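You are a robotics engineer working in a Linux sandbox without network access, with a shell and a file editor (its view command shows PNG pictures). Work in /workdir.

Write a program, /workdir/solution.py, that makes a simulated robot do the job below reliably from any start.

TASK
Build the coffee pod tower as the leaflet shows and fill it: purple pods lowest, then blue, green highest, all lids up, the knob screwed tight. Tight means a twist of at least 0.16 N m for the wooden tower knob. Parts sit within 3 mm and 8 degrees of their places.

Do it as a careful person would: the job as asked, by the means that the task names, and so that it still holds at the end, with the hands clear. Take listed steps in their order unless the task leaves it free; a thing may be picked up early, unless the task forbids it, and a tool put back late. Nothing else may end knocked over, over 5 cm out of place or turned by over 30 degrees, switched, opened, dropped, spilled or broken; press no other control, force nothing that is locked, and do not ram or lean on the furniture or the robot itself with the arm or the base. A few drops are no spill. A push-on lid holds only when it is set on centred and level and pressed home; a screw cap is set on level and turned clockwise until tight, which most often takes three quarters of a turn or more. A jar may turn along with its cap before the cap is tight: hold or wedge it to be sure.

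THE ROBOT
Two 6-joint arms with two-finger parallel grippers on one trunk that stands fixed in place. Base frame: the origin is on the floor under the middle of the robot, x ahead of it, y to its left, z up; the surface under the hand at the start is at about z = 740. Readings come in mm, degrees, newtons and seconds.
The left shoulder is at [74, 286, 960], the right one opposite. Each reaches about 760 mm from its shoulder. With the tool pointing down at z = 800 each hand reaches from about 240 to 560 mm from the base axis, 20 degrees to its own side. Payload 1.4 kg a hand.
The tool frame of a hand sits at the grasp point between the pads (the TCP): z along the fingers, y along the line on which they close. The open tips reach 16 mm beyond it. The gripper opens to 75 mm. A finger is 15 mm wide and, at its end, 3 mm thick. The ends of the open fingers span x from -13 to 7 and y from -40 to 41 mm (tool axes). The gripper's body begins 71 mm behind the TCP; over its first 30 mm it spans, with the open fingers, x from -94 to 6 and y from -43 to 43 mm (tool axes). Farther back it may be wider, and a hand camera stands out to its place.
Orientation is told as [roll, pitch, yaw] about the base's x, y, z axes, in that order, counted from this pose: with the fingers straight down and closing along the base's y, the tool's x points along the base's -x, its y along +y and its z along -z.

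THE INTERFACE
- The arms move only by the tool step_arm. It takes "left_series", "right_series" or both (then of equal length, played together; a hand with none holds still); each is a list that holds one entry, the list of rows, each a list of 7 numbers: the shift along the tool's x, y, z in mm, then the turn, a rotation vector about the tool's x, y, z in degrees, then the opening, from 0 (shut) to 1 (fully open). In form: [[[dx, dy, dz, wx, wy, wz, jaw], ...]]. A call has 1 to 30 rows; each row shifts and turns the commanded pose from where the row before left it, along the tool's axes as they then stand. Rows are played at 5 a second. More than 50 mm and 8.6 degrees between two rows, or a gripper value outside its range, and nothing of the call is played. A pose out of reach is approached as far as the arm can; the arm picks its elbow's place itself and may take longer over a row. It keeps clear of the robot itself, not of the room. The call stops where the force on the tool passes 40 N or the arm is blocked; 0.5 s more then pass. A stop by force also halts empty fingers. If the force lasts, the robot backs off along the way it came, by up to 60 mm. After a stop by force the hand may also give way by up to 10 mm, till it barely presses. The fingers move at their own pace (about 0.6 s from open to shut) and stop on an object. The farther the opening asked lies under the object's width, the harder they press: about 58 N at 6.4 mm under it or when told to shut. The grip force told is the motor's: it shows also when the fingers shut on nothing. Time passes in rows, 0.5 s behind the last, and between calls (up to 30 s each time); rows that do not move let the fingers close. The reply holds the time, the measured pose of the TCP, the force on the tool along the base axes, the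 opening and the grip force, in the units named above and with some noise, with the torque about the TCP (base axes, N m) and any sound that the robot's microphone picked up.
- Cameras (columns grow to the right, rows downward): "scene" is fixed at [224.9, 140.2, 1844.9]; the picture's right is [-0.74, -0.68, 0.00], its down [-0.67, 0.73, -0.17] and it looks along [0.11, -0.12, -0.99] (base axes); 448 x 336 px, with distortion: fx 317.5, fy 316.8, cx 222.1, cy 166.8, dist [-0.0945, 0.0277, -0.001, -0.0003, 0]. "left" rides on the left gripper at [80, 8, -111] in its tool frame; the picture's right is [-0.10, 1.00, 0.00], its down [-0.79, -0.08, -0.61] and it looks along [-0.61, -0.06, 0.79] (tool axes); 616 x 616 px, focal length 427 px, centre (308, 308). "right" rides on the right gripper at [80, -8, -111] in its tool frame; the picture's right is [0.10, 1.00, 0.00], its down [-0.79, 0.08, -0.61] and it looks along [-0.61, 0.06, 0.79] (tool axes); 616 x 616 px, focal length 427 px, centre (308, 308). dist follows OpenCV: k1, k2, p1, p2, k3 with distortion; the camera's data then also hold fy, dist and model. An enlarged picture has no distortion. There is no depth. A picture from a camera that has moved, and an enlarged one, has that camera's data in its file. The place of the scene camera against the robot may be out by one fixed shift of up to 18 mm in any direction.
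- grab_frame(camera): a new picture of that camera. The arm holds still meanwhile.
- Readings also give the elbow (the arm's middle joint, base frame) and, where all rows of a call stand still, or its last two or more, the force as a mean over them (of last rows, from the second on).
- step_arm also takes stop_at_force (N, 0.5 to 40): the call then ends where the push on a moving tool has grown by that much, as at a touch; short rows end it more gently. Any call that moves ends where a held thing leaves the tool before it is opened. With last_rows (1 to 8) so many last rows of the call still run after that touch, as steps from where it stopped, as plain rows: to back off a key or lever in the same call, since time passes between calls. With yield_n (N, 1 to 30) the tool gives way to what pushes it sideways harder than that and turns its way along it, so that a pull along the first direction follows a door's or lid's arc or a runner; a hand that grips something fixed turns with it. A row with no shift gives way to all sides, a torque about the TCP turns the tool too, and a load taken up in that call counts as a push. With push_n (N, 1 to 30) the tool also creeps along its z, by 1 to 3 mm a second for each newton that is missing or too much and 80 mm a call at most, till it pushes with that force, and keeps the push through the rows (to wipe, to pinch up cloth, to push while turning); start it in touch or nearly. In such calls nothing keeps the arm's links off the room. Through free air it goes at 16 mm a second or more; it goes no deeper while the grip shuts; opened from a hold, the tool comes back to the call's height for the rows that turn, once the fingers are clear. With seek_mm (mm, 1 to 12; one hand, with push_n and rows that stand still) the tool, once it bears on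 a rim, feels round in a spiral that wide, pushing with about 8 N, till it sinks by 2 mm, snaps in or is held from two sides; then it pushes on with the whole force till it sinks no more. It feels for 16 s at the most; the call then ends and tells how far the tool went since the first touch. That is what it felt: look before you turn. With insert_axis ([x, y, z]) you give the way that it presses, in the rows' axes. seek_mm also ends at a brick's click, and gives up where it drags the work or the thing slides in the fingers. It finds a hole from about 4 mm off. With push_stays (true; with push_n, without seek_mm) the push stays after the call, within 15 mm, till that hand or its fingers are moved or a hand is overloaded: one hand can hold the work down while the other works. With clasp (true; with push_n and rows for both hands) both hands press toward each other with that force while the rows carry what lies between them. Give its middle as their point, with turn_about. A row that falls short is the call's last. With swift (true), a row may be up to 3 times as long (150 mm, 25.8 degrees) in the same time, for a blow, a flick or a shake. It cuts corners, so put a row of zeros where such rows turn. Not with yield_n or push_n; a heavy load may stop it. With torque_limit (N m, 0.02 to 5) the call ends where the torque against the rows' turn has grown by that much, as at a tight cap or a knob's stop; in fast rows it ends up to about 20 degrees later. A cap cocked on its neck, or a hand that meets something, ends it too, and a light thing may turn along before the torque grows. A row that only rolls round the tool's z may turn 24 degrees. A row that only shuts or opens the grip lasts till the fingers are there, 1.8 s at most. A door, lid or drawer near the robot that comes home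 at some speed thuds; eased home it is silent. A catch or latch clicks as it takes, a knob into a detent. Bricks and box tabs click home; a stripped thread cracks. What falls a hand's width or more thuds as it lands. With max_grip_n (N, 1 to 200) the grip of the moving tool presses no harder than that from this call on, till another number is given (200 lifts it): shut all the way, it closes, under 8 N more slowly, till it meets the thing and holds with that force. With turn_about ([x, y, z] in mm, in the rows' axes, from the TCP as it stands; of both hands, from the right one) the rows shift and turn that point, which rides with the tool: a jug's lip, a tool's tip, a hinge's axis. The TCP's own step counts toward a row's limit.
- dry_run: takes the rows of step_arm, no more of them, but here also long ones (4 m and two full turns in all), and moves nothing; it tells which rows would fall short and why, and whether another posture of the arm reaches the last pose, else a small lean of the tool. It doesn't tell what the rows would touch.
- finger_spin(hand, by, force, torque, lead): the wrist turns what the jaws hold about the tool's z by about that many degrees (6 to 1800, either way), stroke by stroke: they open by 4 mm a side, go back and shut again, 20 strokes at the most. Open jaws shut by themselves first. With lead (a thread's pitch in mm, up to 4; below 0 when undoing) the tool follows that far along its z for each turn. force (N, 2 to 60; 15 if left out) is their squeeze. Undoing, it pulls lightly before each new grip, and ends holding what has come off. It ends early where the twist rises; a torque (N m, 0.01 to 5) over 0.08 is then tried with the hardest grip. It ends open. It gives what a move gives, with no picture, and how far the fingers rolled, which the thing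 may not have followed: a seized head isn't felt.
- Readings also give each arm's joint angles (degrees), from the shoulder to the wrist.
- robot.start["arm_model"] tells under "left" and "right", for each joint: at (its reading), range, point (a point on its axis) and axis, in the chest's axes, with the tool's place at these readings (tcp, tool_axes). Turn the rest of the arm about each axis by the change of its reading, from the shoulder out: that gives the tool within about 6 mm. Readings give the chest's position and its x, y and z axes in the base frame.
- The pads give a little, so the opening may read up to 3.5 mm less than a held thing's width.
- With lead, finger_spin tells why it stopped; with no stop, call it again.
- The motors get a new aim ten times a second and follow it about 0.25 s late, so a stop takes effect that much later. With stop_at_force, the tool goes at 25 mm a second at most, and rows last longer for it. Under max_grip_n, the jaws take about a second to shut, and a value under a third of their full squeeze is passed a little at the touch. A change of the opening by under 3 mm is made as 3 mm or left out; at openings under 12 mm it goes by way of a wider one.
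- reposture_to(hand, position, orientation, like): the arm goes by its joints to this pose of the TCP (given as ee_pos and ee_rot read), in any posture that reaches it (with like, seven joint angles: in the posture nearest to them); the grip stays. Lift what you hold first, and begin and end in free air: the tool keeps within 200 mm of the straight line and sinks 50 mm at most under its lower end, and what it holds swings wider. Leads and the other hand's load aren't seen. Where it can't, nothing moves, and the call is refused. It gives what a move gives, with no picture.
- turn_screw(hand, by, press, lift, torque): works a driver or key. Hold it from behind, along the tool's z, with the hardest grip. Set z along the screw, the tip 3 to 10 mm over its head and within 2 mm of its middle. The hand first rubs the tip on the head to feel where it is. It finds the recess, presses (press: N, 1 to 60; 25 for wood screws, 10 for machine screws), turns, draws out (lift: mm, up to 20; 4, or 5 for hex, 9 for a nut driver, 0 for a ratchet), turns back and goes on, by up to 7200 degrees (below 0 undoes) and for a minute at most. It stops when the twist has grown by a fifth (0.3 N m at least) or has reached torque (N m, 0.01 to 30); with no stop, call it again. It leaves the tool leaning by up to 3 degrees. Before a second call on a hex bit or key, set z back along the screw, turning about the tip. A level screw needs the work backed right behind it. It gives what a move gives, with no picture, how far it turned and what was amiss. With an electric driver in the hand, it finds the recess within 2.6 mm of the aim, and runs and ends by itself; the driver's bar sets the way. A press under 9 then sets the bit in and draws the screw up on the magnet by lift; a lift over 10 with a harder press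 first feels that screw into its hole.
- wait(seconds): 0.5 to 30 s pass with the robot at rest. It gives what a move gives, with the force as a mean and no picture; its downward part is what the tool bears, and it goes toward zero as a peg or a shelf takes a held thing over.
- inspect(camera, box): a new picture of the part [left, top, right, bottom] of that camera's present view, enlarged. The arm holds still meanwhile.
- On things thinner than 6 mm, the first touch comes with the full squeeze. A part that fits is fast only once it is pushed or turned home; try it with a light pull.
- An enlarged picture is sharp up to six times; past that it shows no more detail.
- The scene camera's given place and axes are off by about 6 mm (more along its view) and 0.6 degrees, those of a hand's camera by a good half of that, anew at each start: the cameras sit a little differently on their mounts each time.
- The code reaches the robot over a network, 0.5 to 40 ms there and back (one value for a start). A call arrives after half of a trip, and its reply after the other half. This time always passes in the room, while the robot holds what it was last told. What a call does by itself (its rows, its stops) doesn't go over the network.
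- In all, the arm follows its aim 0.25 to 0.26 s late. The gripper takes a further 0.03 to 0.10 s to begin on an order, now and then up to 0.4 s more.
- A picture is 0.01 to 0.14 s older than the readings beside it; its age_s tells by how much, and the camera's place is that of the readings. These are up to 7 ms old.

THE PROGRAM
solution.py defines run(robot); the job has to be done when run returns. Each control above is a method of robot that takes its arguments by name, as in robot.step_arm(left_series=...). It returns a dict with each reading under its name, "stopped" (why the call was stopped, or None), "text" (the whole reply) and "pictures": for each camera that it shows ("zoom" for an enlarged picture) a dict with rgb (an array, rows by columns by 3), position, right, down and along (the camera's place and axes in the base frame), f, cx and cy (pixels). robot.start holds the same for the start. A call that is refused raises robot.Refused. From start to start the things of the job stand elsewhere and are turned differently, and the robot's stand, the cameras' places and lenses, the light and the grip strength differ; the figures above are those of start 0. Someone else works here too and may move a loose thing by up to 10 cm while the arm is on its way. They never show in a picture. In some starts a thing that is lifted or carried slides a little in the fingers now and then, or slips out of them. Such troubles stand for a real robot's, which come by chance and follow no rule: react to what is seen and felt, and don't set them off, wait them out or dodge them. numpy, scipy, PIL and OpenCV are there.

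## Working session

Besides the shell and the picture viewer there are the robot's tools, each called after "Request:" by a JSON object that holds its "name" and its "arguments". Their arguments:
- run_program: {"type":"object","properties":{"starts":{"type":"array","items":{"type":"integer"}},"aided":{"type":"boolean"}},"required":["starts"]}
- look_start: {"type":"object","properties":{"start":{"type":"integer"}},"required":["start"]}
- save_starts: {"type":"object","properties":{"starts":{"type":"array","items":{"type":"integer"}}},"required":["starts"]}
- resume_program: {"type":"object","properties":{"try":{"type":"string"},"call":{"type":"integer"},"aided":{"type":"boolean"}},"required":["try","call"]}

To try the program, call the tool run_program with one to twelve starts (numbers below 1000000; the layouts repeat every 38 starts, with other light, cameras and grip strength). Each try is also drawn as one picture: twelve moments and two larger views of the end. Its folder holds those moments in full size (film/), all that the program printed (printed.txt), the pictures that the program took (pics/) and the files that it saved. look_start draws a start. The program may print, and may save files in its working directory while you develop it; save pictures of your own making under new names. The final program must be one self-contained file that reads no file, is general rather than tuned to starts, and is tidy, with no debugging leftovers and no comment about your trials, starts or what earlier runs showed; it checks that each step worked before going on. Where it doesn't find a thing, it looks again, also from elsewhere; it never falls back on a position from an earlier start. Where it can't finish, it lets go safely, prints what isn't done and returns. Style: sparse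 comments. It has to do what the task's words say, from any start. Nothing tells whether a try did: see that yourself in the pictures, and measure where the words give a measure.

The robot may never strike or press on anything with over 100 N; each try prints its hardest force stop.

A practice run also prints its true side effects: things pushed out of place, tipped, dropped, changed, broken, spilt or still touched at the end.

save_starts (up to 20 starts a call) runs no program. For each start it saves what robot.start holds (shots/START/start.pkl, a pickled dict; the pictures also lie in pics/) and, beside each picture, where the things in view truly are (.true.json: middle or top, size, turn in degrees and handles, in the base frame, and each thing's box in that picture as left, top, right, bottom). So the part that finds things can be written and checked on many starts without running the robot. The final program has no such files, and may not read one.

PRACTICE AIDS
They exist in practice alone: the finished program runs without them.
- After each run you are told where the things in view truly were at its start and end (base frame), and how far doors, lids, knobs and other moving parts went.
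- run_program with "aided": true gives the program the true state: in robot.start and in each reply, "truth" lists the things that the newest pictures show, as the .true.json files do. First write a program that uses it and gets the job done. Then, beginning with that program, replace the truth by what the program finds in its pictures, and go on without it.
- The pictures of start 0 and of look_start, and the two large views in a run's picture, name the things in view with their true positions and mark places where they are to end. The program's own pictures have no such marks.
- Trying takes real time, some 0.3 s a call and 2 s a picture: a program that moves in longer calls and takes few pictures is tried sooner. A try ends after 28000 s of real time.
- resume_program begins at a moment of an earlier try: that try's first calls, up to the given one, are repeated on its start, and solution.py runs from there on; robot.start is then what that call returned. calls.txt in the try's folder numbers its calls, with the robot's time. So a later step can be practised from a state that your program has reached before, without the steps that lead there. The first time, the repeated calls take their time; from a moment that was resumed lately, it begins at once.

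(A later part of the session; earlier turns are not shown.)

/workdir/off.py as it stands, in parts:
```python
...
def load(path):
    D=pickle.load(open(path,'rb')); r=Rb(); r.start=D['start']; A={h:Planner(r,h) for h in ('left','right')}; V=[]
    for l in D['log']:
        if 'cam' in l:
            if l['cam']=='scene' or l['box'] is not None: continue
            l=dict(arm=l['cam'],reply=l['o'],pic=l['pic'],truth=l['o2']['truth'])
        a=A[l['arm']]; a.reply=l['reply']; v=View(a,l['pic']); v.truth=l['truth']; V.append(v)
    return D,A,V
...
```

```bash
cd /workdir && cat > t15.py <<'E'
import pickle,numpy as np,cv2
from collections import defaultdict
rows=pickle.load(open('cols.pkl','rb'))
def hsv(c):
    c=np.float32(c); return cv2.cvtColor((c/ max(c.max(),1e-3))[None,None],cv2.COLOR_RGB2HSV)[0,0]
H={'purple': 277., 'blue': 211., 'green': 138.}
by=defaultdict(list)
for run,k,arm,col,xy,rng,steep,lid,ring,inner,med in rows:
    by[(run,arm,col)].append((hsv(lid)[0],hsv(lid)[1],hsv(lid/ring)[0],hsv(lid/ring)[1],hsv(lid/inner)[0],hsv(lid/inner)[1],hsv(lid/med)[0]))
for key in sorted(by):
    a=np.array(by[key]); q=np.percentile(a,[0,50,100],0)
    print(*key,len(a),' raw %3.0f %3.0f %3.0f s%.2f | ring %3.0f %3.0f %3.0f s%.2f| inner %3.0f %3.0f %3.0f'%(*q[:,0],q[1,1],*q[:,2],q[1,3],*q[:,4]))
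E
python t15.py
```

```text
033_start10 left blue 8  raw 204 205 214 s0.35 | ring 201 205 214 s0.18| inner 203 204 213
033_start10 left green 6  raw 134 140 141 s0.22 | ring 133 139 144 s0.13| inner 136 142 144
033_start10 left purple 9  raw 276 280 284 s0.24 | ring 277 281 287 s0.17| inner 276 281 284
033_start10 right blue 20  raw 200 202 216 s0.36 | ring 199 203 215 s0.23| inner 200 203 217
033_start10 right green 23  raw 125 135 138 s0.30 | ring 128 135 143 s0.20| inner 129 138 144
033_start10 right purple 21  raw 273 282 284 s0.29 | ring 273 281 287 s0.24| inner 271 281 284
033_start12 left blue 15  raw 206 209 216 s0.29 | ring 200 208 218 s0.14| inner 204 211 216
033_start12 left green 15  raw 119 128 138 s0.19 | ring 100 117 130 s0.11| inner 114 120 127
033_start12 left purple 13  raw 271 274 282 s0.20 | ring 273 289 295 s0.11| inner 273 286 291
033_start12 right blue 15  raw 204 208 217 s0.31 | ring 205 209 217 s0.22| inner 203 208 217
033_start12 right green 21  raw 113 120 131 s0.25 | ring 114 119 130 s0.20| inner  87 120 130
033_start12 right purple 16  raw 286 288 293 s0.25 | ring 286 288 290 s0.20| inner 285 287 289
033_start14 left blue 20  raw 205 214 220 s0.38 | ring 204 213 219 s0.30| inner 204 213 219
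033_start14 left green 16  raw 121 128 135 s0.29 | ring 124 130 138 s0.20| inner 125 132 138
033_start14 left purple 12  raw 279 285 291 s0.27 | ring 276 285 294 s0.22| inner 273 283 290
033_start14 right blue 20  raw 205 211 218 s0.38 | ring 199 208 216 s0.27| inner 202 209 217
033_start14 right green 18  raw 127 137 143 s0.28 | ring 126 134 142 s0.16| inner 128 135 143
033_start14 right purple 19  raw 275 279 282 s0.27 | ring 277 283 291 s0.20| inner 276 281 287
033_start15 left blue 10  raw 203 209 213 s0.25 | ring 201 207 212 s0.12| inner 203 207 212
033_start15 left green 13  raw 100 112 117 s0.20 | ring  92 110 121 s0.08| inner 103 119 124
033_start15 left purple 10  raw 295 297 302 s0.21 | ring 287 293 307 s0.11| inner 288 290 293
033_start15 right blue 19  raw 204 206 214 s0.36 | ring 197 203 213 s0.21| inner 202 204 214
033_start15 right green 20  raw 109 120 126 s0.28 | ring 111 117 126 s0.16| inner 117 122 128
033_start15 right purple 16  raw 280 288 291 s0.29 | ring 280 290 293 s0.21| inner 280 287 289
033_start16 left blue 12  raw 203 205 213 s0.36 | ring 204 207 214 s0.22| inner 203 205 214
033_start16 left green 13  raw 123 139 142 s0.29 | ring 122 134 139 s0.20| inner 123 137 141
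033_start16 left purple 11  raw 273 278 281 s0.27 | ring 275 278 283 s0.22| inner 274 279 281
033_start16 right blue 18  raw 203 205 216 s0.41 | ring 198 204 214 s0.31| inner 200 204 215
033_start16 right green 29  raw 115 123 133 s0.32 | ring 123 130 136 s0.22| inner 125 133 137
033_start16 right purple 21  raw 278 285 294 s0.30 | ring 274 283 290 s0.22| inner 272 281 284
033_start17 left blue 12  raw 191 209 212 s0.35 | ring 194 210 214 s0.28| inner 193 209 213
033_start17 left green 11  raw  89 117 123 s0.23 | ring  44 118 131 s0.14| inner  89 119 124
033_start17 left purple 10  raw 289 301 310 s0.10 | ring 289 301 313 s0.08| inner 289 299 310
033_start17 right blue 23  raw 203 209 213 s0.46 | ring 203 209 213 s0.37| inner 203 210 213
033_start17 right green 25  raw 119 124 131 s0.35 | ring 117 123 130 s0.27| inner 122 126 131
033_start17 right purple 33  raw 277 282 294 s0.33 | ring 278 283 298 s0.29| inner 276 281 290
033_start18 left blue 7  raw 206 208 210 s0.26 | ring 202 205 209 s0.14| inner 204 206 208
033_start18 left green 7  raw 131 137 142 s0.26 | ring 127 139 144 s0.14| inner 135 143 145
033_start18 left purple 11  raw 278 280 284 s0.19 | ring 278 281 284 s0.13| inner 276 279 283
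033_start18 right blue 25  raw 207 211 220 s0.45 | ring 202 208 216 s0.39| inner 205 210 218
033_start18 right green 24  raw 113 135 139 s0.31 | ring 130 139 145 s0.26| inner 132 141 148
033_start18 right purple 23  raw 276 283 288 s0.32 | ring 274 280 284 s0.22| inner 274 277 282
033_start19 left blue 14  raw 206 210 219 s0.34 | ring 206 208 219 s0.23| inner 205 208 218
033_start19 left green 12  raw 121 125 130 s0.22 | ring 124 130 136 s0.13| inner 126 134 139
033_start19 left purple 13  raw 278 288 295 s0.26 | ring 275 284 296 s0.17| inner 273 280 291
033_start19 right blue 21  raw 208 215 219 s0.43 | ring 206 214 217 s0.35| inner 206 214 217
033_start19 right green 26  raw 120 129 134 s0.33 | ring 122 130 136 s0.27| inner 127 133 139
033_start19 right purple 22  raw 279 283 286 s0.34 | ring 275 282 286 s0.29| inner 273 279 285
034_start17 left blue 13  raw 181 208 212 s0.33 | ring 181 209 214 s0.27| inner 180 209 213
034_start17 left green 10  raw  91 117 123 s0.23 | ring  43 118 126 s0.16| inner  91 119 125
034_start17 left purple 10  raw 290 300 312 s0.10 | ring  91 296 318 s0.07| inner 290 298 312
034_start17 right blue 20  raw 203 209 215 s0.47 | ring 203 210 214 s0.37| inner 203 210 215
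034_start17 right green 24  raw 117 124 130 s0.35 | ring 117 123 128 s0.24| inner 121 125 130
034_start17 right purple 35  raw 277 281 285 s0.33 | ring 279 282 286 s0.29| inner 278 281 284
034_start18 left blue 7  raw 206 209 210 s0.26 | ring 202 205 209 s0.14| inner 203 207 208
034_start18 left green 6  raw 132 139 142 s0.27 | ring 133 140 144 s0.17| inner 135 143 144
034_start18 left purple 10  raw 278 280 283 s0.18 | ring 276 281 284 s0.11| inner 277 279 282
034_start18 right blue 28  raw 207 211 219 s0.45 | ring 203 208 216 s0.39| inner 205 209 217
034_start18 right green 26  raw 118 135 139 s0.31 | ring 129 139 145 s0.27| inner 133 139 149
034_start18 right purple 24  raw 274 282 286 s0.32 | ring 274 280 284 s0.22| inner 270 277 283
034_start20 left blue 17  raw 202 206 211 s0.29 | ring 198 203 214 s0.14| inner 201 204 211
034_start20 left green 15  raw 121 127 135 s0.19 | ring 129 133 138 s0.11| inner 133 135 139
034_start20 left purple 17  raw 284 287 289 s0.21 | ring 281 287 295 s0.12| inner 278 281 286
034_start20 right blue 18  raw 203 207 216 s0.32 | ring 197 208 213 s0.20| inner 200 208 215
034_start20 right green 19  raw 127 132 136 s0.31 | ring 129 133 138 s0.25| inner 130 134 139
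034_start20 right purple 20  raw 276 283 284 s0.24 | ring 277 282 288 s0.18| inner 273 282 285
034_start21 left blue 15  raw 205 211 215 s0.27 | ring 199 211 227 s0.19| inner 200 211 216
034_start21 left green 13  raw 138 147 150 s0.22 | ring 135 140 154 s0.11| inner 137 142 145
034_start21 left purple 15  raw 256 268 275 s0.20 | ring 266 274 284 s0.11| inner 266 272 283
034_start21 right blue 26  raw 203 208 215 s0.40 | ring 197 207 214 s0.34| inner 199 207 213
034_start21 right green 29  raw 129 138 142 s0.32 | ring 131 140 146 s0.22| inner 132 142 146
034_start21 right purple 24  raw 273 277 282 s0.34 | ring 272 277 282 s0.26| inner 271 275 281
034_start22 left blue 12  raw 200 209 215 s0.41 | ring 204 213 217 s0.30| inner 201 210 216
034_start22 left green 15  raw 128 134 147 s0.29 | ring 124 128 146 s0.19| inner 128 133 151
034_start22 left purple 10  raw 268 271 273 s0.26 | ring 266 272 275 s0.17| inner 269 274 278
034_start22 right blue 20  raw 205 209 216 s0.47 | ring 205 209 216 s0.38| inner 205 209 217
034_start22 right green 25  raw 120 127 134 s0.37 | ring 124 129 135 s0.30| inner 126 132 136
034_start22 right purple 22  raw 276 281 288 s0.34 | ring 275 280 287 s0.27| inner 273 278 282
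034_start23 left blue 10  raw 205 211 214 s0.45 | ring 202 209 212 s0.33| inner 204 210 215
034_start23 left green 14  raw 128 134 142 s0.31 | ring 128 133 143 s0.21| inner 130 134 142
034_start23 left purple 11  raw 265 268 273 s0.28 | ring 270 274 289 s0.18| inner 267 272 279
034_start23 right blue 23  raw 205 211 227 s0.41 | ring 202 206 219 s0.34| inner 204 209 218
034_start23 right green 26  raw 121 126 135 s0.33 | ring 126 132 139 s0.29| inner 130 134 140
034_start23 right purple 18  raw 279 282 285 s0.37 | ring 274 279 281 s0.30| inner 271 275 279
034_start24 left blue 13  raw 205 214 217 s0.42 | ring 201 212 216 s0.34| inner 203 213 216
034_start24 left green 7  raw 126 132 139 s0.28 | ring 130 134 146 s0.16| inner 133 139 144
034_start24 left purple 16  raw 273 280 289 s0.27 | ring 271 280 291 s0.19| inner 267 275 283
034_start24 right blue 20  raw 201 206 216 s0.46 | ring 202 205 215 s0.41| inner 204 208 216
034_start24 right green 18  raw 114 123 130 s0.33 | ring 121 132 137 s0.27| inner 129 134 140
034_start24 right purple 24  raw 279 285 290 s0.30 | ring 273 277 283 s0.28| inner 270 274 278
034_start6 left blue 13  raw 205 208 215 s0.33 | ring 204 207 219 s0.19| inner 204 207 213
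034_start6 left green 17  raw 120 127 134 s0.24 | ring 126 131 144 s0.13| inner 128 136 141
034_start6 left purple 18  raw 276 286 291 s0.18 | ring 275 283 298 s0.10| inner 271 280 286
034_start6 right blue 22  raw 204 210 215 s0.41 | ring 200 208 213 s0.26| inner 202 210 214
034_start6 right green 31  raw 123 134 142 s0.30 | ring 117 133 140 s0.21| inner 123 135 141
034_start6 right purple 24  raw 273 279 281 s0.30 | ring 274 282 289 s0.21| inner 274 280 284
036_start25 left blue 10  raw 205 210 215 s0.28 | ring 207 212 215 s0.20| inner 205 210 214
036_start25 left green 5  raw 137 138 139 s0.23 | ring 128 133 138 s0.13| inner 136 136 139
036_start25 left purple 8  raw 273 275 280 s0.13 | ring 273 276 280 s0.10| inner 272 275 281
036_start25 right blue 27  raw 204 209 214 s0.42 | ring 202 207 213 s0.33| inner 203 208 214
036_start25 right green 22  raw 122 130 135 s0.32 | ring 128 133 139 s0.26| inner 131 136 140
036_start25 right purple 31  raw 272 281 283 s0.33 | ring 272 280 284 s0.26| inner 271 279 281
036_start26 left blue 7  raw 198 201 206 s0.25 | ring 203 205 211 s0.14| inner 199 202 208
036_start26 left green 12  raw 134 140 155 s0.26 | ring 132 137 147 s0.20| inner 134 138 155
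036_start26 left purple 8  raw 264 273 274 s0.20 | ring 264 272 275 s0.14| inner 264 273 276
036_start26 right blue 21  raw 204 207 215 s0.44 | ring 205 208 214 s0.30| inner 204 207 215
036_start26 right green 34  raw 127 147 154 s0.35 | ring 122 140 149 s0.25| inner 124 142 149
036_start26 right purple 36  raw 250 268 272 s0.34 | ring 260 273 278 s0.27| inner 263 274 279
036_start27 left blue 12  raw 205 208 216 s0.30 | ring 201 204 212 s0.22| inner 202 205 213
036_start27 left green 11  raw 125 132 139 s0.25 | ring 133 144 151 s0.18| inner 136 147 151
036_start27 left purple 9  raw 278 291 297 s0.27 | ring 272 283 294 s0.19| inner 269 278 283
036_start27 right blue 19  raw 208 210 220 s0.39 | ring 200 206 213 s0.22| inner 203 207 218
036_start27 right green 22  raw 138 145 154 s0.29 | ring 134 143 154 s0.19| inner 136 144 153
036_start27 right purple 21  raw 263 273 275 s0.32 | ring 264 277 282 s0.20| inner 264 275 278
036_start28 left blue 11  raw 202 204 211 s0.38 | ring 203 206 213 s0.31| inner 202 204 212
036_start28 left green 14  raw 128 138 144 s0.31 | ring 128 131 140 s0.21| inner 128 135 140
036_start28 left purple 14  raw 264 272 275 s0.24 | ring 265 274 284 s0.17| inner 265 274 281
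036_start28 right blue 15  raw 204 210 217 s0.46 | ring 203 209 217 s0.33| inner 202 210 217
036_start28 right green 18  raw 134 144 161 s0.35 | ring 131 139 155 s0.27| inner 132 141 158
036_start28 right purple 20  raw 249 271 273 s0.34 | ring 249 272 279 s0.31| inner 249 273 279
036_start29 left blue 14  raw 205 212 218 s0.24 | ring 203 211 216 s0.20| inner 203 210 217
036_start29 left green 12  raw 104 115 123 s0.19 | ring 116 124 129 s0.12| inner 122 130 139
036_start29 left purple 10  raw 289 299 306 s0.19 | ring 284 289 296 s0.13| inner 279 284 293
036_start29 right blue 19  raw 204 209 218 s0.34 | ring 198 207 217 s0.27| inner 201 208 216
036_start29 right green 18  raw 121 127 135 s0.20 | ring 124 129 138 s0.16| inner 129 132 139
036_start29 right purple 22  raw 281 287 289 s0.26 | ring 279 285 291 s0.22| inner 277 283 288
036_start30 left blue 17  raw 209 218 222 s0.33 | ring 206 215 217 s0.26| inner 208 215 219
036_start30 left green 18  raw 111 117 122 s0.27 | ring 120 124 128 s0.21| inner 125 128 130
036_start30 left purple 19  raw 282 294 300 s0.28 | ring 279 288 299 s0.22| inner 278 283 289
036_start30 right blue 20  raw 210 216 219 s0.41 | ring 210 215 219 s0.31| inner 209 214 218
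036_start30 right green 22  raw 121 126 131 s0.34 | ring 120 125 130 s0.27| inner 124 128 131
036_start30 right purple 23  raw 280 282 284 s0.34 | ring 280 283 284 s0.27| inner 279 283 284
036_start31 left blue 16  raw 203 205 212 s0.32 | ring 200 202 211 s0.17| inner 201 205 212
036_start31 left green 15  raw 125 137 140 s0.26 | ring 125 137 142 s0.14| inner 128 139 142
036_start31 left purple 15  raw 274 278 280 s0.25 | ring 275 283 294 s0.15| inner 273 282 283
036_start31 right blue 20  raw 202 207 216 s0.38 | ring 200 207 214 s0.24| inner 202 205 215
036_start31 right green 23  raw 132 140 143 s0.29 | ring 130 136 143 s0.20| inner 134 137 146
036_start31 right purple 20  raw 269 277 279 s0.29 | ring 273 279 285 s0.21| inner 271 279 283
036_start32 left blue 11  raw 205 211 220 s0.33 | ring 203 208 223 s0.20| inner 201 209 217
036_start32 left green 12  raw 113 122 131 s0.11 | ring 117 130 135 s0.08| inner 131 136 139
036_start32 left purple 11  raw 278 288 290 s0.17 | ring 277 283 291 s0.09| inner 272 282 287
036_start32 right blue 26  raw 203 207 216 s0.46 | ring 203 208 215 s0.36| inner 202 207 216
036_start32 right green 27  raw 127 131 137 s0.36 | ring 127 131 137 s0.27| inner 128 134 139
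036_start32 right purple 19  raw 272 278 282 s0.35 | ring 270 279 284 s0.29| inner 271 279 283
037_start28 left blue 10  raw 201 204 211 s0.38 | ring 202 206 213 s0.28| inner 201 204 213
037_start28 left green 14  raw 128 138 143 s0.31 | ring 125 130 140 s0.21| inner 128 135 140
037_start28 left purple 14  raw 265 272 275 s0.24 | ring 264 275 287 s0.17| inner 265 275 281
037_start28 right blue 15  raw 204 210 217 s0.46 | ring 202 208 217 s0.34| inner 201 208 217
037_start28 right green 20  raw 134 145 160 s0.36 | ring 131 140 155 s0.28| inner 132 141 157
037_start28 right purple 22  raw 249 271 273 s0.34 | ring 248 273 279 s0.30| inner 250 273 279
037_start33 left blue 10  raw 206 209 214 s0.33 | ring 201 206 209 s0.16| inner 204 207 214
037_start33 left green 14  raw 130 139 144 s0.26 | ring 128 138 152 s0.12| inner 131 140 146
037_start33 left purple 14  raw 268 275 281 s0.28 | ring 271 281 295 s0.17| inner 268 276 284
037_start33 right blue 22  raw 206 211 219 s0.46 | ring 202 208 217 s0.34| inner 203 210 218
037_start33 right green 25  raw 134 142 156 s0.36 | ring 127 137 152 s0.25| inner 130 138 151
037_start33 right purple 24  raw 261 267 270 s0.35 | ring 266 271 277 s0.26| inner 266 273 278
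037_start34 left blue 12  raw 207 212 219 s0.29 | ring 203 208 216 s0.17| inner 205 208 216
037_start34 left green 15  raw 105 120 128 s0.18 | ring  99 127 133 s0.12| inner 117 130 135
037_start34 left purple 12  raw 282 291 296 s0.24 | ring 280 288 293 s0.13| inner 279 281 285
037_start34 right blue 19  raw 202 208 216 s0.40 | ring 204 209 217 s0.32| inner 202 209 216
037_start34 right green 18  raw 126 131 141 s0.27 | ring 123 130 139 s0.19| inner 127 131 141
037_start34 right purple 23  raw 274 278 282 s0.31 | ring 273 278 283 s0.27| inner 273 278 283
037_start35 left blue 10  raw 205 210 217 s0.35 | ring 200 210 216 s0.22| inner 203 209 217
037_start35 left green 12  raw 125 131 136 s0.26 | ring 119 131 139 s0.18| inner 130 134 141
037_start35 left purple 14  raw 277 282 289 s0.26 | ring 276 282 298 s0.18| inner 274 279 287
037_start35 right blue 26  raw 204 209 217 s0.42 | ring 202 210 217 s0.36| inner 203 208 217
037_start35 right green 27  raw 123 132 135 s0.33 | ring 126 132 138 s0.27| inner 128 134 139
037_start35 right purple 27  raw 278 282 284 s0.33 | ring 276 281 285 s0.30| inner 275 279 284
037_start36 left blue 9  raw 206 210 216 s0.38 | ring 189 210 217 s0.17| inner 201 208 215
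037_start36 left green 15  raw 135 142 147 s0.27 | ring 133 141 145 s0.16| inner 135 141 145
037_start36 left purple 9  raw 268 273 276 s0.29 | ring 269 278 282 s0.18| inner 270 277 279
037_start36 right blue 17  raw 203 209 217 s0.38 | ring 201 207 214 s0.23| inner 202 209 217
037_start36 right green 25  raw 120 132 138 s0.29 | ring 125 136 144 s0.18| inner 131 136 144
037_start36 right purple 21  raw 274 280 287 s0.30 | ring 273 281 289 s0.19| inner 270 278 280
037_start37 left blue 8  raw 207 210 211 s0.34 | ring 208 211 213 s0.22| inner 207 209 212
037_start37 left green 11  raw 132 137 140 s0.32 | ring 128 135 137 s0.29| inner 131 136 140
037_start37 left purple 14  raw 272 274 279 s0.25 | ring 273 276 280 s0.17| inner 272 275 280
037_start37 right blue 27  raw 204 208 215 s0.42 | ring 203 207 214 s0.36| inner 203 208 215
037_start37 right green 22  raw 123 133 137 s0.33 | ring 124 134 141 s0.27| inner 128 136 140
037_start37 right purple 25  raw 275 279 282 s0.29 | ring 276 280 284 s0.22| inner 274 279 282
038_start37 left blue 9  raw 207 210 211 s0.35 | ring 208 211 214 s0.22| inner 207 210 211
038_start37 left green 8  raw 134 138 140 s0.25 | ring 127 136 138 s0.17| inner 133 137 139
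038_start37 left purple 12  raw 272 275 280 s0.23 | ring 272 277 283 s0.15| inner 272 276 281
038_start37 right blue 24  raw 204 208 214 s0.42 | ring 201 206 212 s0.35| inner 202 207 213
038_start37 right green 23  raw 124 133 138 s0.33 | ring 126 135 140 s0.27| inner 129 136 144
038_start37 right purple 20  raw 275 279 282 s0.30 | ring 276 280 283 s0.22| inner 274 279 283
038_start38 left blue 9  raw 205 212 214 s0.44 | ring 208 211 214 s0.32| inner 205 212 214
038_start38 left green 6  raw 145 147 149 s0.30 | ring 135 139 143 s0.16| inner 139 142 145
038_start38 left purple 11  raw 265 269 271 s0.31 | ring 268 273 276 s0.22| inner 272 274 280
038_start38 right blue 22  raw 206 210 219 s0.42 | ring 200 203 214 s0.27| inner 202 206 217
038_start38 right green 28  raw 131 140 146 s0.32 | ring 128 139 143 s0.24| inner 131 140 144
038_start38 right purple 23  raw 271 274 279 s0.34 | ring 273 277 285 s0.26| inner 271 274 282
038_start39 left blue 5  raw 201 202 203 s0.24 | ring 198 202 210 s0.10| inner 202 204 207
038_start39 left green 13  raw 116 128 132 s0.21 | ring 126 141 145 s0.13| inner 128 139 146
038_start39 left purple 8  raw 283 294 308 s0.15 | ring 275 284 296 s0.09| inner 272 278 284
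038_start39 right blue 23  raw 203 205 212 s0.41 | ring 198 203 209 s0.23| inner 199 203 211
038_start39 right green 19  raw 136 149 161 s0.35 | ring 134 146 151 s0.23| inner 134 146 150
038_start39 right purple 30  raw 260 267 270 s0.29 | ring 269 276 281 s0.24| inner 267 276 280
038_start40 left blue 14  raw 204 207 216 s0.34 | ring 196 208 213 s0.24| inner 203 207 216
038_start40 left green 14  raw 122 129 133 s0.28 | ring 123 132 136 s0.17| inner 127 134 137
038_start40 left purple 15  raw 274 282 285 s0.30 | ring 273 281 285 s0.21| inner 270 279 284
038_start40 right blue 17  raw 204 210 214 s0.46 | ring 201 208 214 s0.34| inner 202 208 214
038_start40 right green 23  raw 125 135 142 s0.37 | ring 120 132 137 s0.28| inner 124 135 140
038_start40 right purple 20  raw 265 272 276 s0.33 | ring 272 276 282 s0.23| inner 269 276 281
038_start41 left blue 4  raw 203 205 207 s0.31 | ring 204 208 210 s0.17| inner 203 205 207
038_start41 left green 13  raw 143 149 151 s0.28 | ring 130 143 148 s0.17| inner 139 146 150
038_start41 left purple 7  raw 260 269 274 s0.22 | ring 260 274 278 s0.18| inner 267 277 278
038_start41 right blue 20  raw 199 204 210 s0.29 | ring 201 207 210 s0.20| inner 199 205 209
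038_start41 right green 22  raw 135 141 144 s0.20 | ring 133 139 144 s0.16| inner 134 141 151
038_start41 right purple 24  raw 274 279 283 s0.23 | ring 273 279 283 s0.19| inner 273 279 283
038_start42 left blue 4  raw 200 205 212 s0.39 | ring 206 214 218 s0.12| inner 206 213 213
038_start42 left green 7  raw 157 163 171 s0.32 | ring 140 141 148 s0.09| inner 138 153 163
038_start42 left purple 9  raw 235 246 253 s0.26 | ring 256 268 277 s0.11| inner 258 268 277
038_start42 right blue 36  raw 203 208 232 s0.35 | ring 195 207 231 s0.30| inner 201 207 229
038_start42 right green 47  raw 123 133 138 s0.29 | ring 126 135 140 s0.25| inner 127 136 141
038_start42 right purple 45  raw 279 287 293 s0.30 | ring 276 285 292 s0.25| inner 273 284 289
038_start43 left blue 7  raw 206 214 220 s0.17 | ring 205 217 224 s0.09| inner 205 212 215
038_start43 left green 13  raw 104 116 129 s0.16 | ring 116 127 132 s0.13| inner 118 131 138
038_start43 left purple 11  raw 283 296 305 s0.20 | ring 276 291 299 s0.12| inner 274 286 297
038_start43 right blue 22  raw 201 205 211 s0.41 | ring 202 206 211 s0.35| inner 201 205 210
038_start43 right green 30  raw 124 130 137 s0.30 | ring 123 130 137 s0.25| inner 125 132 138
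038_start43 right purple 22  raw 277 282 285 s0.30 | ring 276 282 285 s0.25| inner 274 281 285
038_start45 left blue 11  raw 207 216 217 s0.45 | ring 204 214 217 s0.36| inner 206 216 218
038_start45 left green 16  raw 118 126 130 s0.37 | ring 122 128 132 s0.28| inner 125 130 133
038_start45 left purple 16  raw 279 283 289 s0.35 | ring 278 280 289 s0.30| inner 276 278 281
038_start45 right blue 31  raw 193 214 217 s0.52 | ring 194 215 219 s0.46| inner 193 215 218
038_start45 right green 27  raw 136 142 157 s0.41 | ring 128 139 156 s0.34| inner 129 139 154
038_start45 right purple 35  raw 247 261 267 s0.35 | ring 252 266 279 s0.31| inner 252 268 276
```

```bash
cd /workdir && cp -r src src_038 && grep -n "\.hue(\|\.colour(" src/*.py | grep -v "^src/e[0-9]" ; cat ed.py; cat vw.py; cat src/dbg.py
```

```text
src/d_see.py:304:        hue = self.hue(thing)
src/d_see.py:314:        return shown.mean(), share * (not painted or sight[2] < .42 * norm(sight) or self.hue(thing) is not None)
src/d_see.py:392:            if self.hue(Thing(kind, p)) is not None:
src/d_see.py:406:            if self.hue(guess) is not None:
src/d_see.py:410:                    thing.colour = self.colour(thing)
src/d_see.py:422:            guesses.append((thing, score + share / 2 * (self.colour(thing) == model.colour)))
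class Ed:
    def __init__(s,f): s.f=f'/workdir/src/{f}.py'; s.s=open(s.f).read()
    def __call__(s,a,b,n=1):
        assert s.s.count(a)==n,(a,s.s.count(a)); s.s=s.s.replace(a,b); open(s.f,'w').write(s.s)
from off import *
def views(run):
    run=glob.glob(f'/workdir/runs/{run}*')[0]; LOG,ST=pickle.load(open(run+'/log.pkl','rb'))
    def get(k):
        l=LOG[k]; a=Planner.__new__(Planner); a.x=l['x']; a.mount=l['mount']; a.base=l['base']; a.side=np.sign(a.base[1]); a.fitted=l['fitted']; a.name=l['arm']; a.joints=lambda:l['q']; a.opening=lambda:l['opening']
        v=View(a,dict(rgb=cv2.imread(f'{run}/v{k:03d}.png')[...,::-1],f=l['f'],cx=308,cy=308),[Thing(*t) for t in l['things']]); v.log=l; return v
    return get,LOG,ST
def job(run,k):
    """An offline Job at a saved state; arms move in thought only."""
    import re
    d=glob.glob(f'/workdir/runs/{run}*')[0]; st=pickle.load(open(d+'/log.pkl','rb'))[1][k]; J=Job.__new__(Job); J.arms=[]
    for dd in st['arms']:
        a=Planner.__new__(Planner); a.__dict__.update(dd); a.load=None; a.reply={a.name+'_opening':75*a.jaw}; J.arms.append(a)
    J.left,J.right=J.arms; J.loose,J.tower,J.unseen,J.ghosts=[Thing(*t) for t in st['loose']],[Thing(*t) for t in st['tower']],[Thing(*t) for t in st.get('unseen',[])],[]
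    J.site,Planner.rear,J.rng=st['site'],st['rear'],np.random.default_rng(0); J.ground=g=Ground.__new__(Ground); g.__dict__.update(st['ground']); J.out=[a for a in J.arms if a.name in st['out']]
    n=np.int32((AREA[1]-AREA[0])/4)[::-1]; g.points=at(AREA[0],TABLE+2)+4*np.stack([*np.indices(n)[::-1],np.zeros(n)],-1)
    for a,l in zip(J.arms,st['loads']): a.load=l and Thing(*l)
    return J
if __name__=='__main__':
    get,LOG,ST=views(sys.argv[1]); ims=[]; ks=list(map(int,sys.argv[2:])); sc=1.5 if len(ks)<=4 else 1
    for k in ks:
        v=get(k); F=v.log['fits']
        im=draw(v,[Thing(*f[1]) for f in F[-25:] if f[3]>.5],sc,col=(0,255,0)); draw(v,[Thing(*f[1]) for f in F[-25:] if f[3]<=.5],sc,im=im); ims.append(im)
    mont(ims,'/workdir/view/m.png',2 if len(ks)<=4 else 3,1,labels=ks)


import pickle, traceback, time
np.set_printoptions(precision=1, suppress=True, linewidth=200)
NAMES = {'pod tower foot': 'foot', 'black tier': 'tier', 'chrome sleeve': 'sleeve'}
class Spy:
    def __init__(s, r): s.r = r; s.start = r.start; s.Refused = r.Refused; s.n = 0; s.f = open('spy.txt', 'w'); s.truth = []; s.pic = None; s.t = 0
    def note(s, *a):
        s.f.write('## ' + ' '.join(map(str, a)) + '\n'); s.f.flush()
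    def __getattr__(s, name):
        def call(**k):
            o = getattr(s.r, name)(**k); s.n += 1; h = 'right' if 'right_series' in k or k.get('hand') == 'right' else 'left'
            rows = k.get(h + '_series', [[]])[0]
            if name == 'grab_frame': s.truth = o.get('truth', []); s.pic = o['pictures'][k['camera']]
            t = f"{s.n} {name} {h[0]} rows {len(rows)} {np.sum(rows,0)[:6] if rows else ''} jaw {rows[-1][6] if rows else 0:.2f} { {a:b for a,b in k.items() if 'series' not in a} or '' }"
            if h + '_ee_pos' in o and name != 'grab_frame':
                s.t = o['time']; a = JOB[0].arms[h == 'right'] if JOB else None
                t += f" t {o['time']} F {o[h+'_force']} T {o[h+'_ft_torque'][2]} open {o[h+'_opening']} {o[h+'_gripper_force']} "
                if a:
                    keep = a.reply; a.reply = o; p, R = a.tool(); a.reply = keep; t += f"p {p} "
                t += str([l for l in o['text'].split('\n') if not l.startswith(('left_', 'right_', 'left joints allow', 'right joints allow', 'chest', 'time', 'stops so'))] or '')
            s.f.write(t + '\n'); s.f.flush(); return o
        return call
JOB, LOG = [], []
def tup(t): return (t.kind, t.p.copy(), t.R.copy(), t.colour)
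def show(x):
    if isinstance(x, Thing): return f'<{x} {x.p} lean {x.lean():.1f} yaw {bearing(x.R[:,0]):.1f}>'
    if isinstance(x, Plan): return f'plan({x.cost:.1f} {x.arm and x.arm.name} {show(x.thing)} {x.arm and x.arm.polar(x.stance)} {x.grasp and x.grasp[:5]})'
    if isinstance(x, Arm): return x.name
    if isinstance(x, View): return 'view'
    if isinstance(x, (list, tuple)): return '(' + ', '.join(show(y) for y in x[:6]) + ')'
    if isinstance(x, np.ndarray) and x.shape == (3, 3): return 'R'
    if isinstance(x, (float, np.floating)): return f'{x:.2f}'
    return str(x)
def trace(cls, name, enter=True):
    f = getattr(cls, name)
    def g(self, *a, **k):
        spy = JOB[0].robot
        if enter: spy.note('>', name, show(a))
        try: r = f(self, *a, **k)
        except Exception as e: spy.note('!', name, repr(e)); raise
        if r is not None: spy.note('<', name, show(r))
        return r
    setattr(cls, name, g)
for n in ('take', 'put', 'confirm', 'search', 'carry_foot', 'feel_post', 'add', 'tighten', 'exact', 'lower', 'shift', 'make_room', 'sight', 'enter', 'locate', 'gauge', 'square', 'thread', 'hunt', 'examine', 'lay', 'stand_up', 'perch', 'stroke'): trace(Job, n)
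trace(Job, 'align', False); trace(Arm, 'sink'); trace(Arm, 'slide')
_look = Job.look
def look(self, arm, *a):
    v = _look(self, arm, *a); spy = self.robot; k = len(LOG)
    LOG.append(dict(n=spy.n, arm=arm.name, q=v.q, opening=v.opening, x=arm.x.copy(), fitted=arm.fitted, mount=arm.mount, base=arm.base, f=spy.pic['f'], truth=spy.truth,
                    things=[tup(t) for t in v.things], tower=len(self.tower), held=bool(arm.load), fits=[]))
    v.log = LOG[-1]; cv2.imwrite(f'v{k:03d}.png', spy.pic['rgb'][..., ::-1]); spy.note('view', k, arm.polar(arm.stance())); return v
Job.look = look
_follow = View.follow
def follow(self, thing, *a, **k):
    r = _follow(self, thing, *a, **k)
    if a[0] is TUMBLED or a[0][0] == 1.5: return r
    if r[1] > 0 and hasattr(self, 'log') and self.log is LOG[-1]:
        self.log['fits'].append((tup(thing), tup(r[0]), r[1], r[2]))
        if JOB[0].site is not None and (norm(thing.point(thing.height / 2) - self.arm.tool(self.q)[0]) < 75 or thing.p[2] > TABLE + 10 or thing.kind == 'foot' or r[1] > .5 > r[2]):
            JOB[0].robot.note('   follow', show(r[0]), 'moved', r[0].p - thing.p, f'seen {r[1]:.2f} share {r[2]:.2f}')
    return r
View.follow = follow
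_tumbled = View.tumbled
def tumbled(self, model, ground):
    r = _tumbled(self, model, ground); JOB[0].robot.note('   tumbled', [(g.middle(), round(g.lean()), round(float(s), 2)) for g, s in r[:4]]); return r
View.tumbled = tumbled
_work = Job.work
def work(self):
    try: _work(self)
    except Trouble: raise
    except Exception: print(traceback.format_exc()[-900:]); raise
Job.work = work
_step = Job.step
def step(self):
    state = dict(n=self.robot.n, step=len(self.tower), loose=[tup(t) for t in self.loose], tower=[tup(t) for t in self.tower], site=self.site, ground={k: v for k, v in self.ground.__dict__.items() if k != 'points'}, rear=Planner.rear,
                 out=[a.name for a in self.out], arms=[{k: v for k, v in a.__dict__.items() if k not in ('robot', 'reply', 'load')} for a in self.arms], loads=[a.load and tup(a.load) for a in self.arms],
                 doubt=self.doubt, unseen=[tup(t) for t in self.unseen])
    STATES.append(pickle.loads(pickle.dumps(state))); self.robot.note('STATE', len(STATES) - 1, 'tower', state['step'], 'call', self.robot.n, 't', self.robot.t, 'cpu', round(time.process_time()))
    try: return _step(self)
    except Exception as e:
        print(f'[state {len(STATES) - 1} tower {len(self.tower)} call {self.robot.n} view {len(LOG)}]', end=' '); TROUBLES.append(1)
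        if not isinstance(e, Trouble): print(traceback.format_exc()[-900:])
        if len(TROUBLES) > CAP: print(e); raise RuntimeError('debug cap')
        raise
TROUBLES, CAP = [], 10
Job.step = step
STATES = []
_run = run
_init = Job.__init__
def init(self, robot):
    _init(self, robot); JOB[:] = [self]
Job.__init__ = init
def run(robot):
    spy = Spy(robot); TROUBLES.clear(); LOG.clear(); STATES.clear(); JOB.clear()
    try: _run(spy)
    except Exception: print(traceback.format_exc()[-900:])
    finally:
        pickle.dump((LOG, STATES), open('log.pkl', 'wb')); print('calls', spy.n, 'views', len(LOG), 'time', spy.t, 'cpu', round(time.process_time()), 'tower', len(JOB[0].tower))

def restore(self, robot, state):
    JOB[:] = [self]; self.robot = robot; self.arms = []
    for d in state['arms']:
        a = Planner.__new__(Planner); a.adrift = False; a.__dict__.update(d); a.robot, a.reply, a.load = robot, robot.start, None; self.arms.append(a)
    self.left, self.right = self.arms
    self.loose, self.tower, self.ghosts, self.patience = [Thing(*t) for t in state['loose']], [Thing(*t) for t in state['tower']], [], PATIENCE
    self.misses = 0
    self.site, Planner.rear, self.tries, self.rng = state['site'], state['rear'], 0, np.random.default_rng(0)
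    self.ground = Ground.__new__(Ground); self.ground.__dict__.update(state['ground']); self.out = [a for a in self.arms if a.name in state['out']]
    g = self.ground; n = np.int32((AREA[1] - AREA[0]) / 4)[::-1]
    g.points = at(AREA[0], TABLE + 2) + 4 * np.stack([*np.indices(n)[::-1], np.zeros(n)], -1)
    robot.n = state['n']
    self.doubt, self.tight, self.unseen = state.get('doubt', False), False, [Thing(*t) for t in state.get('unseen', [])]
    for a, l in zip(self.arms, state.get('loads', [None, None])): a.load = l and Thing(*l)
def resume(self): self.build()
```

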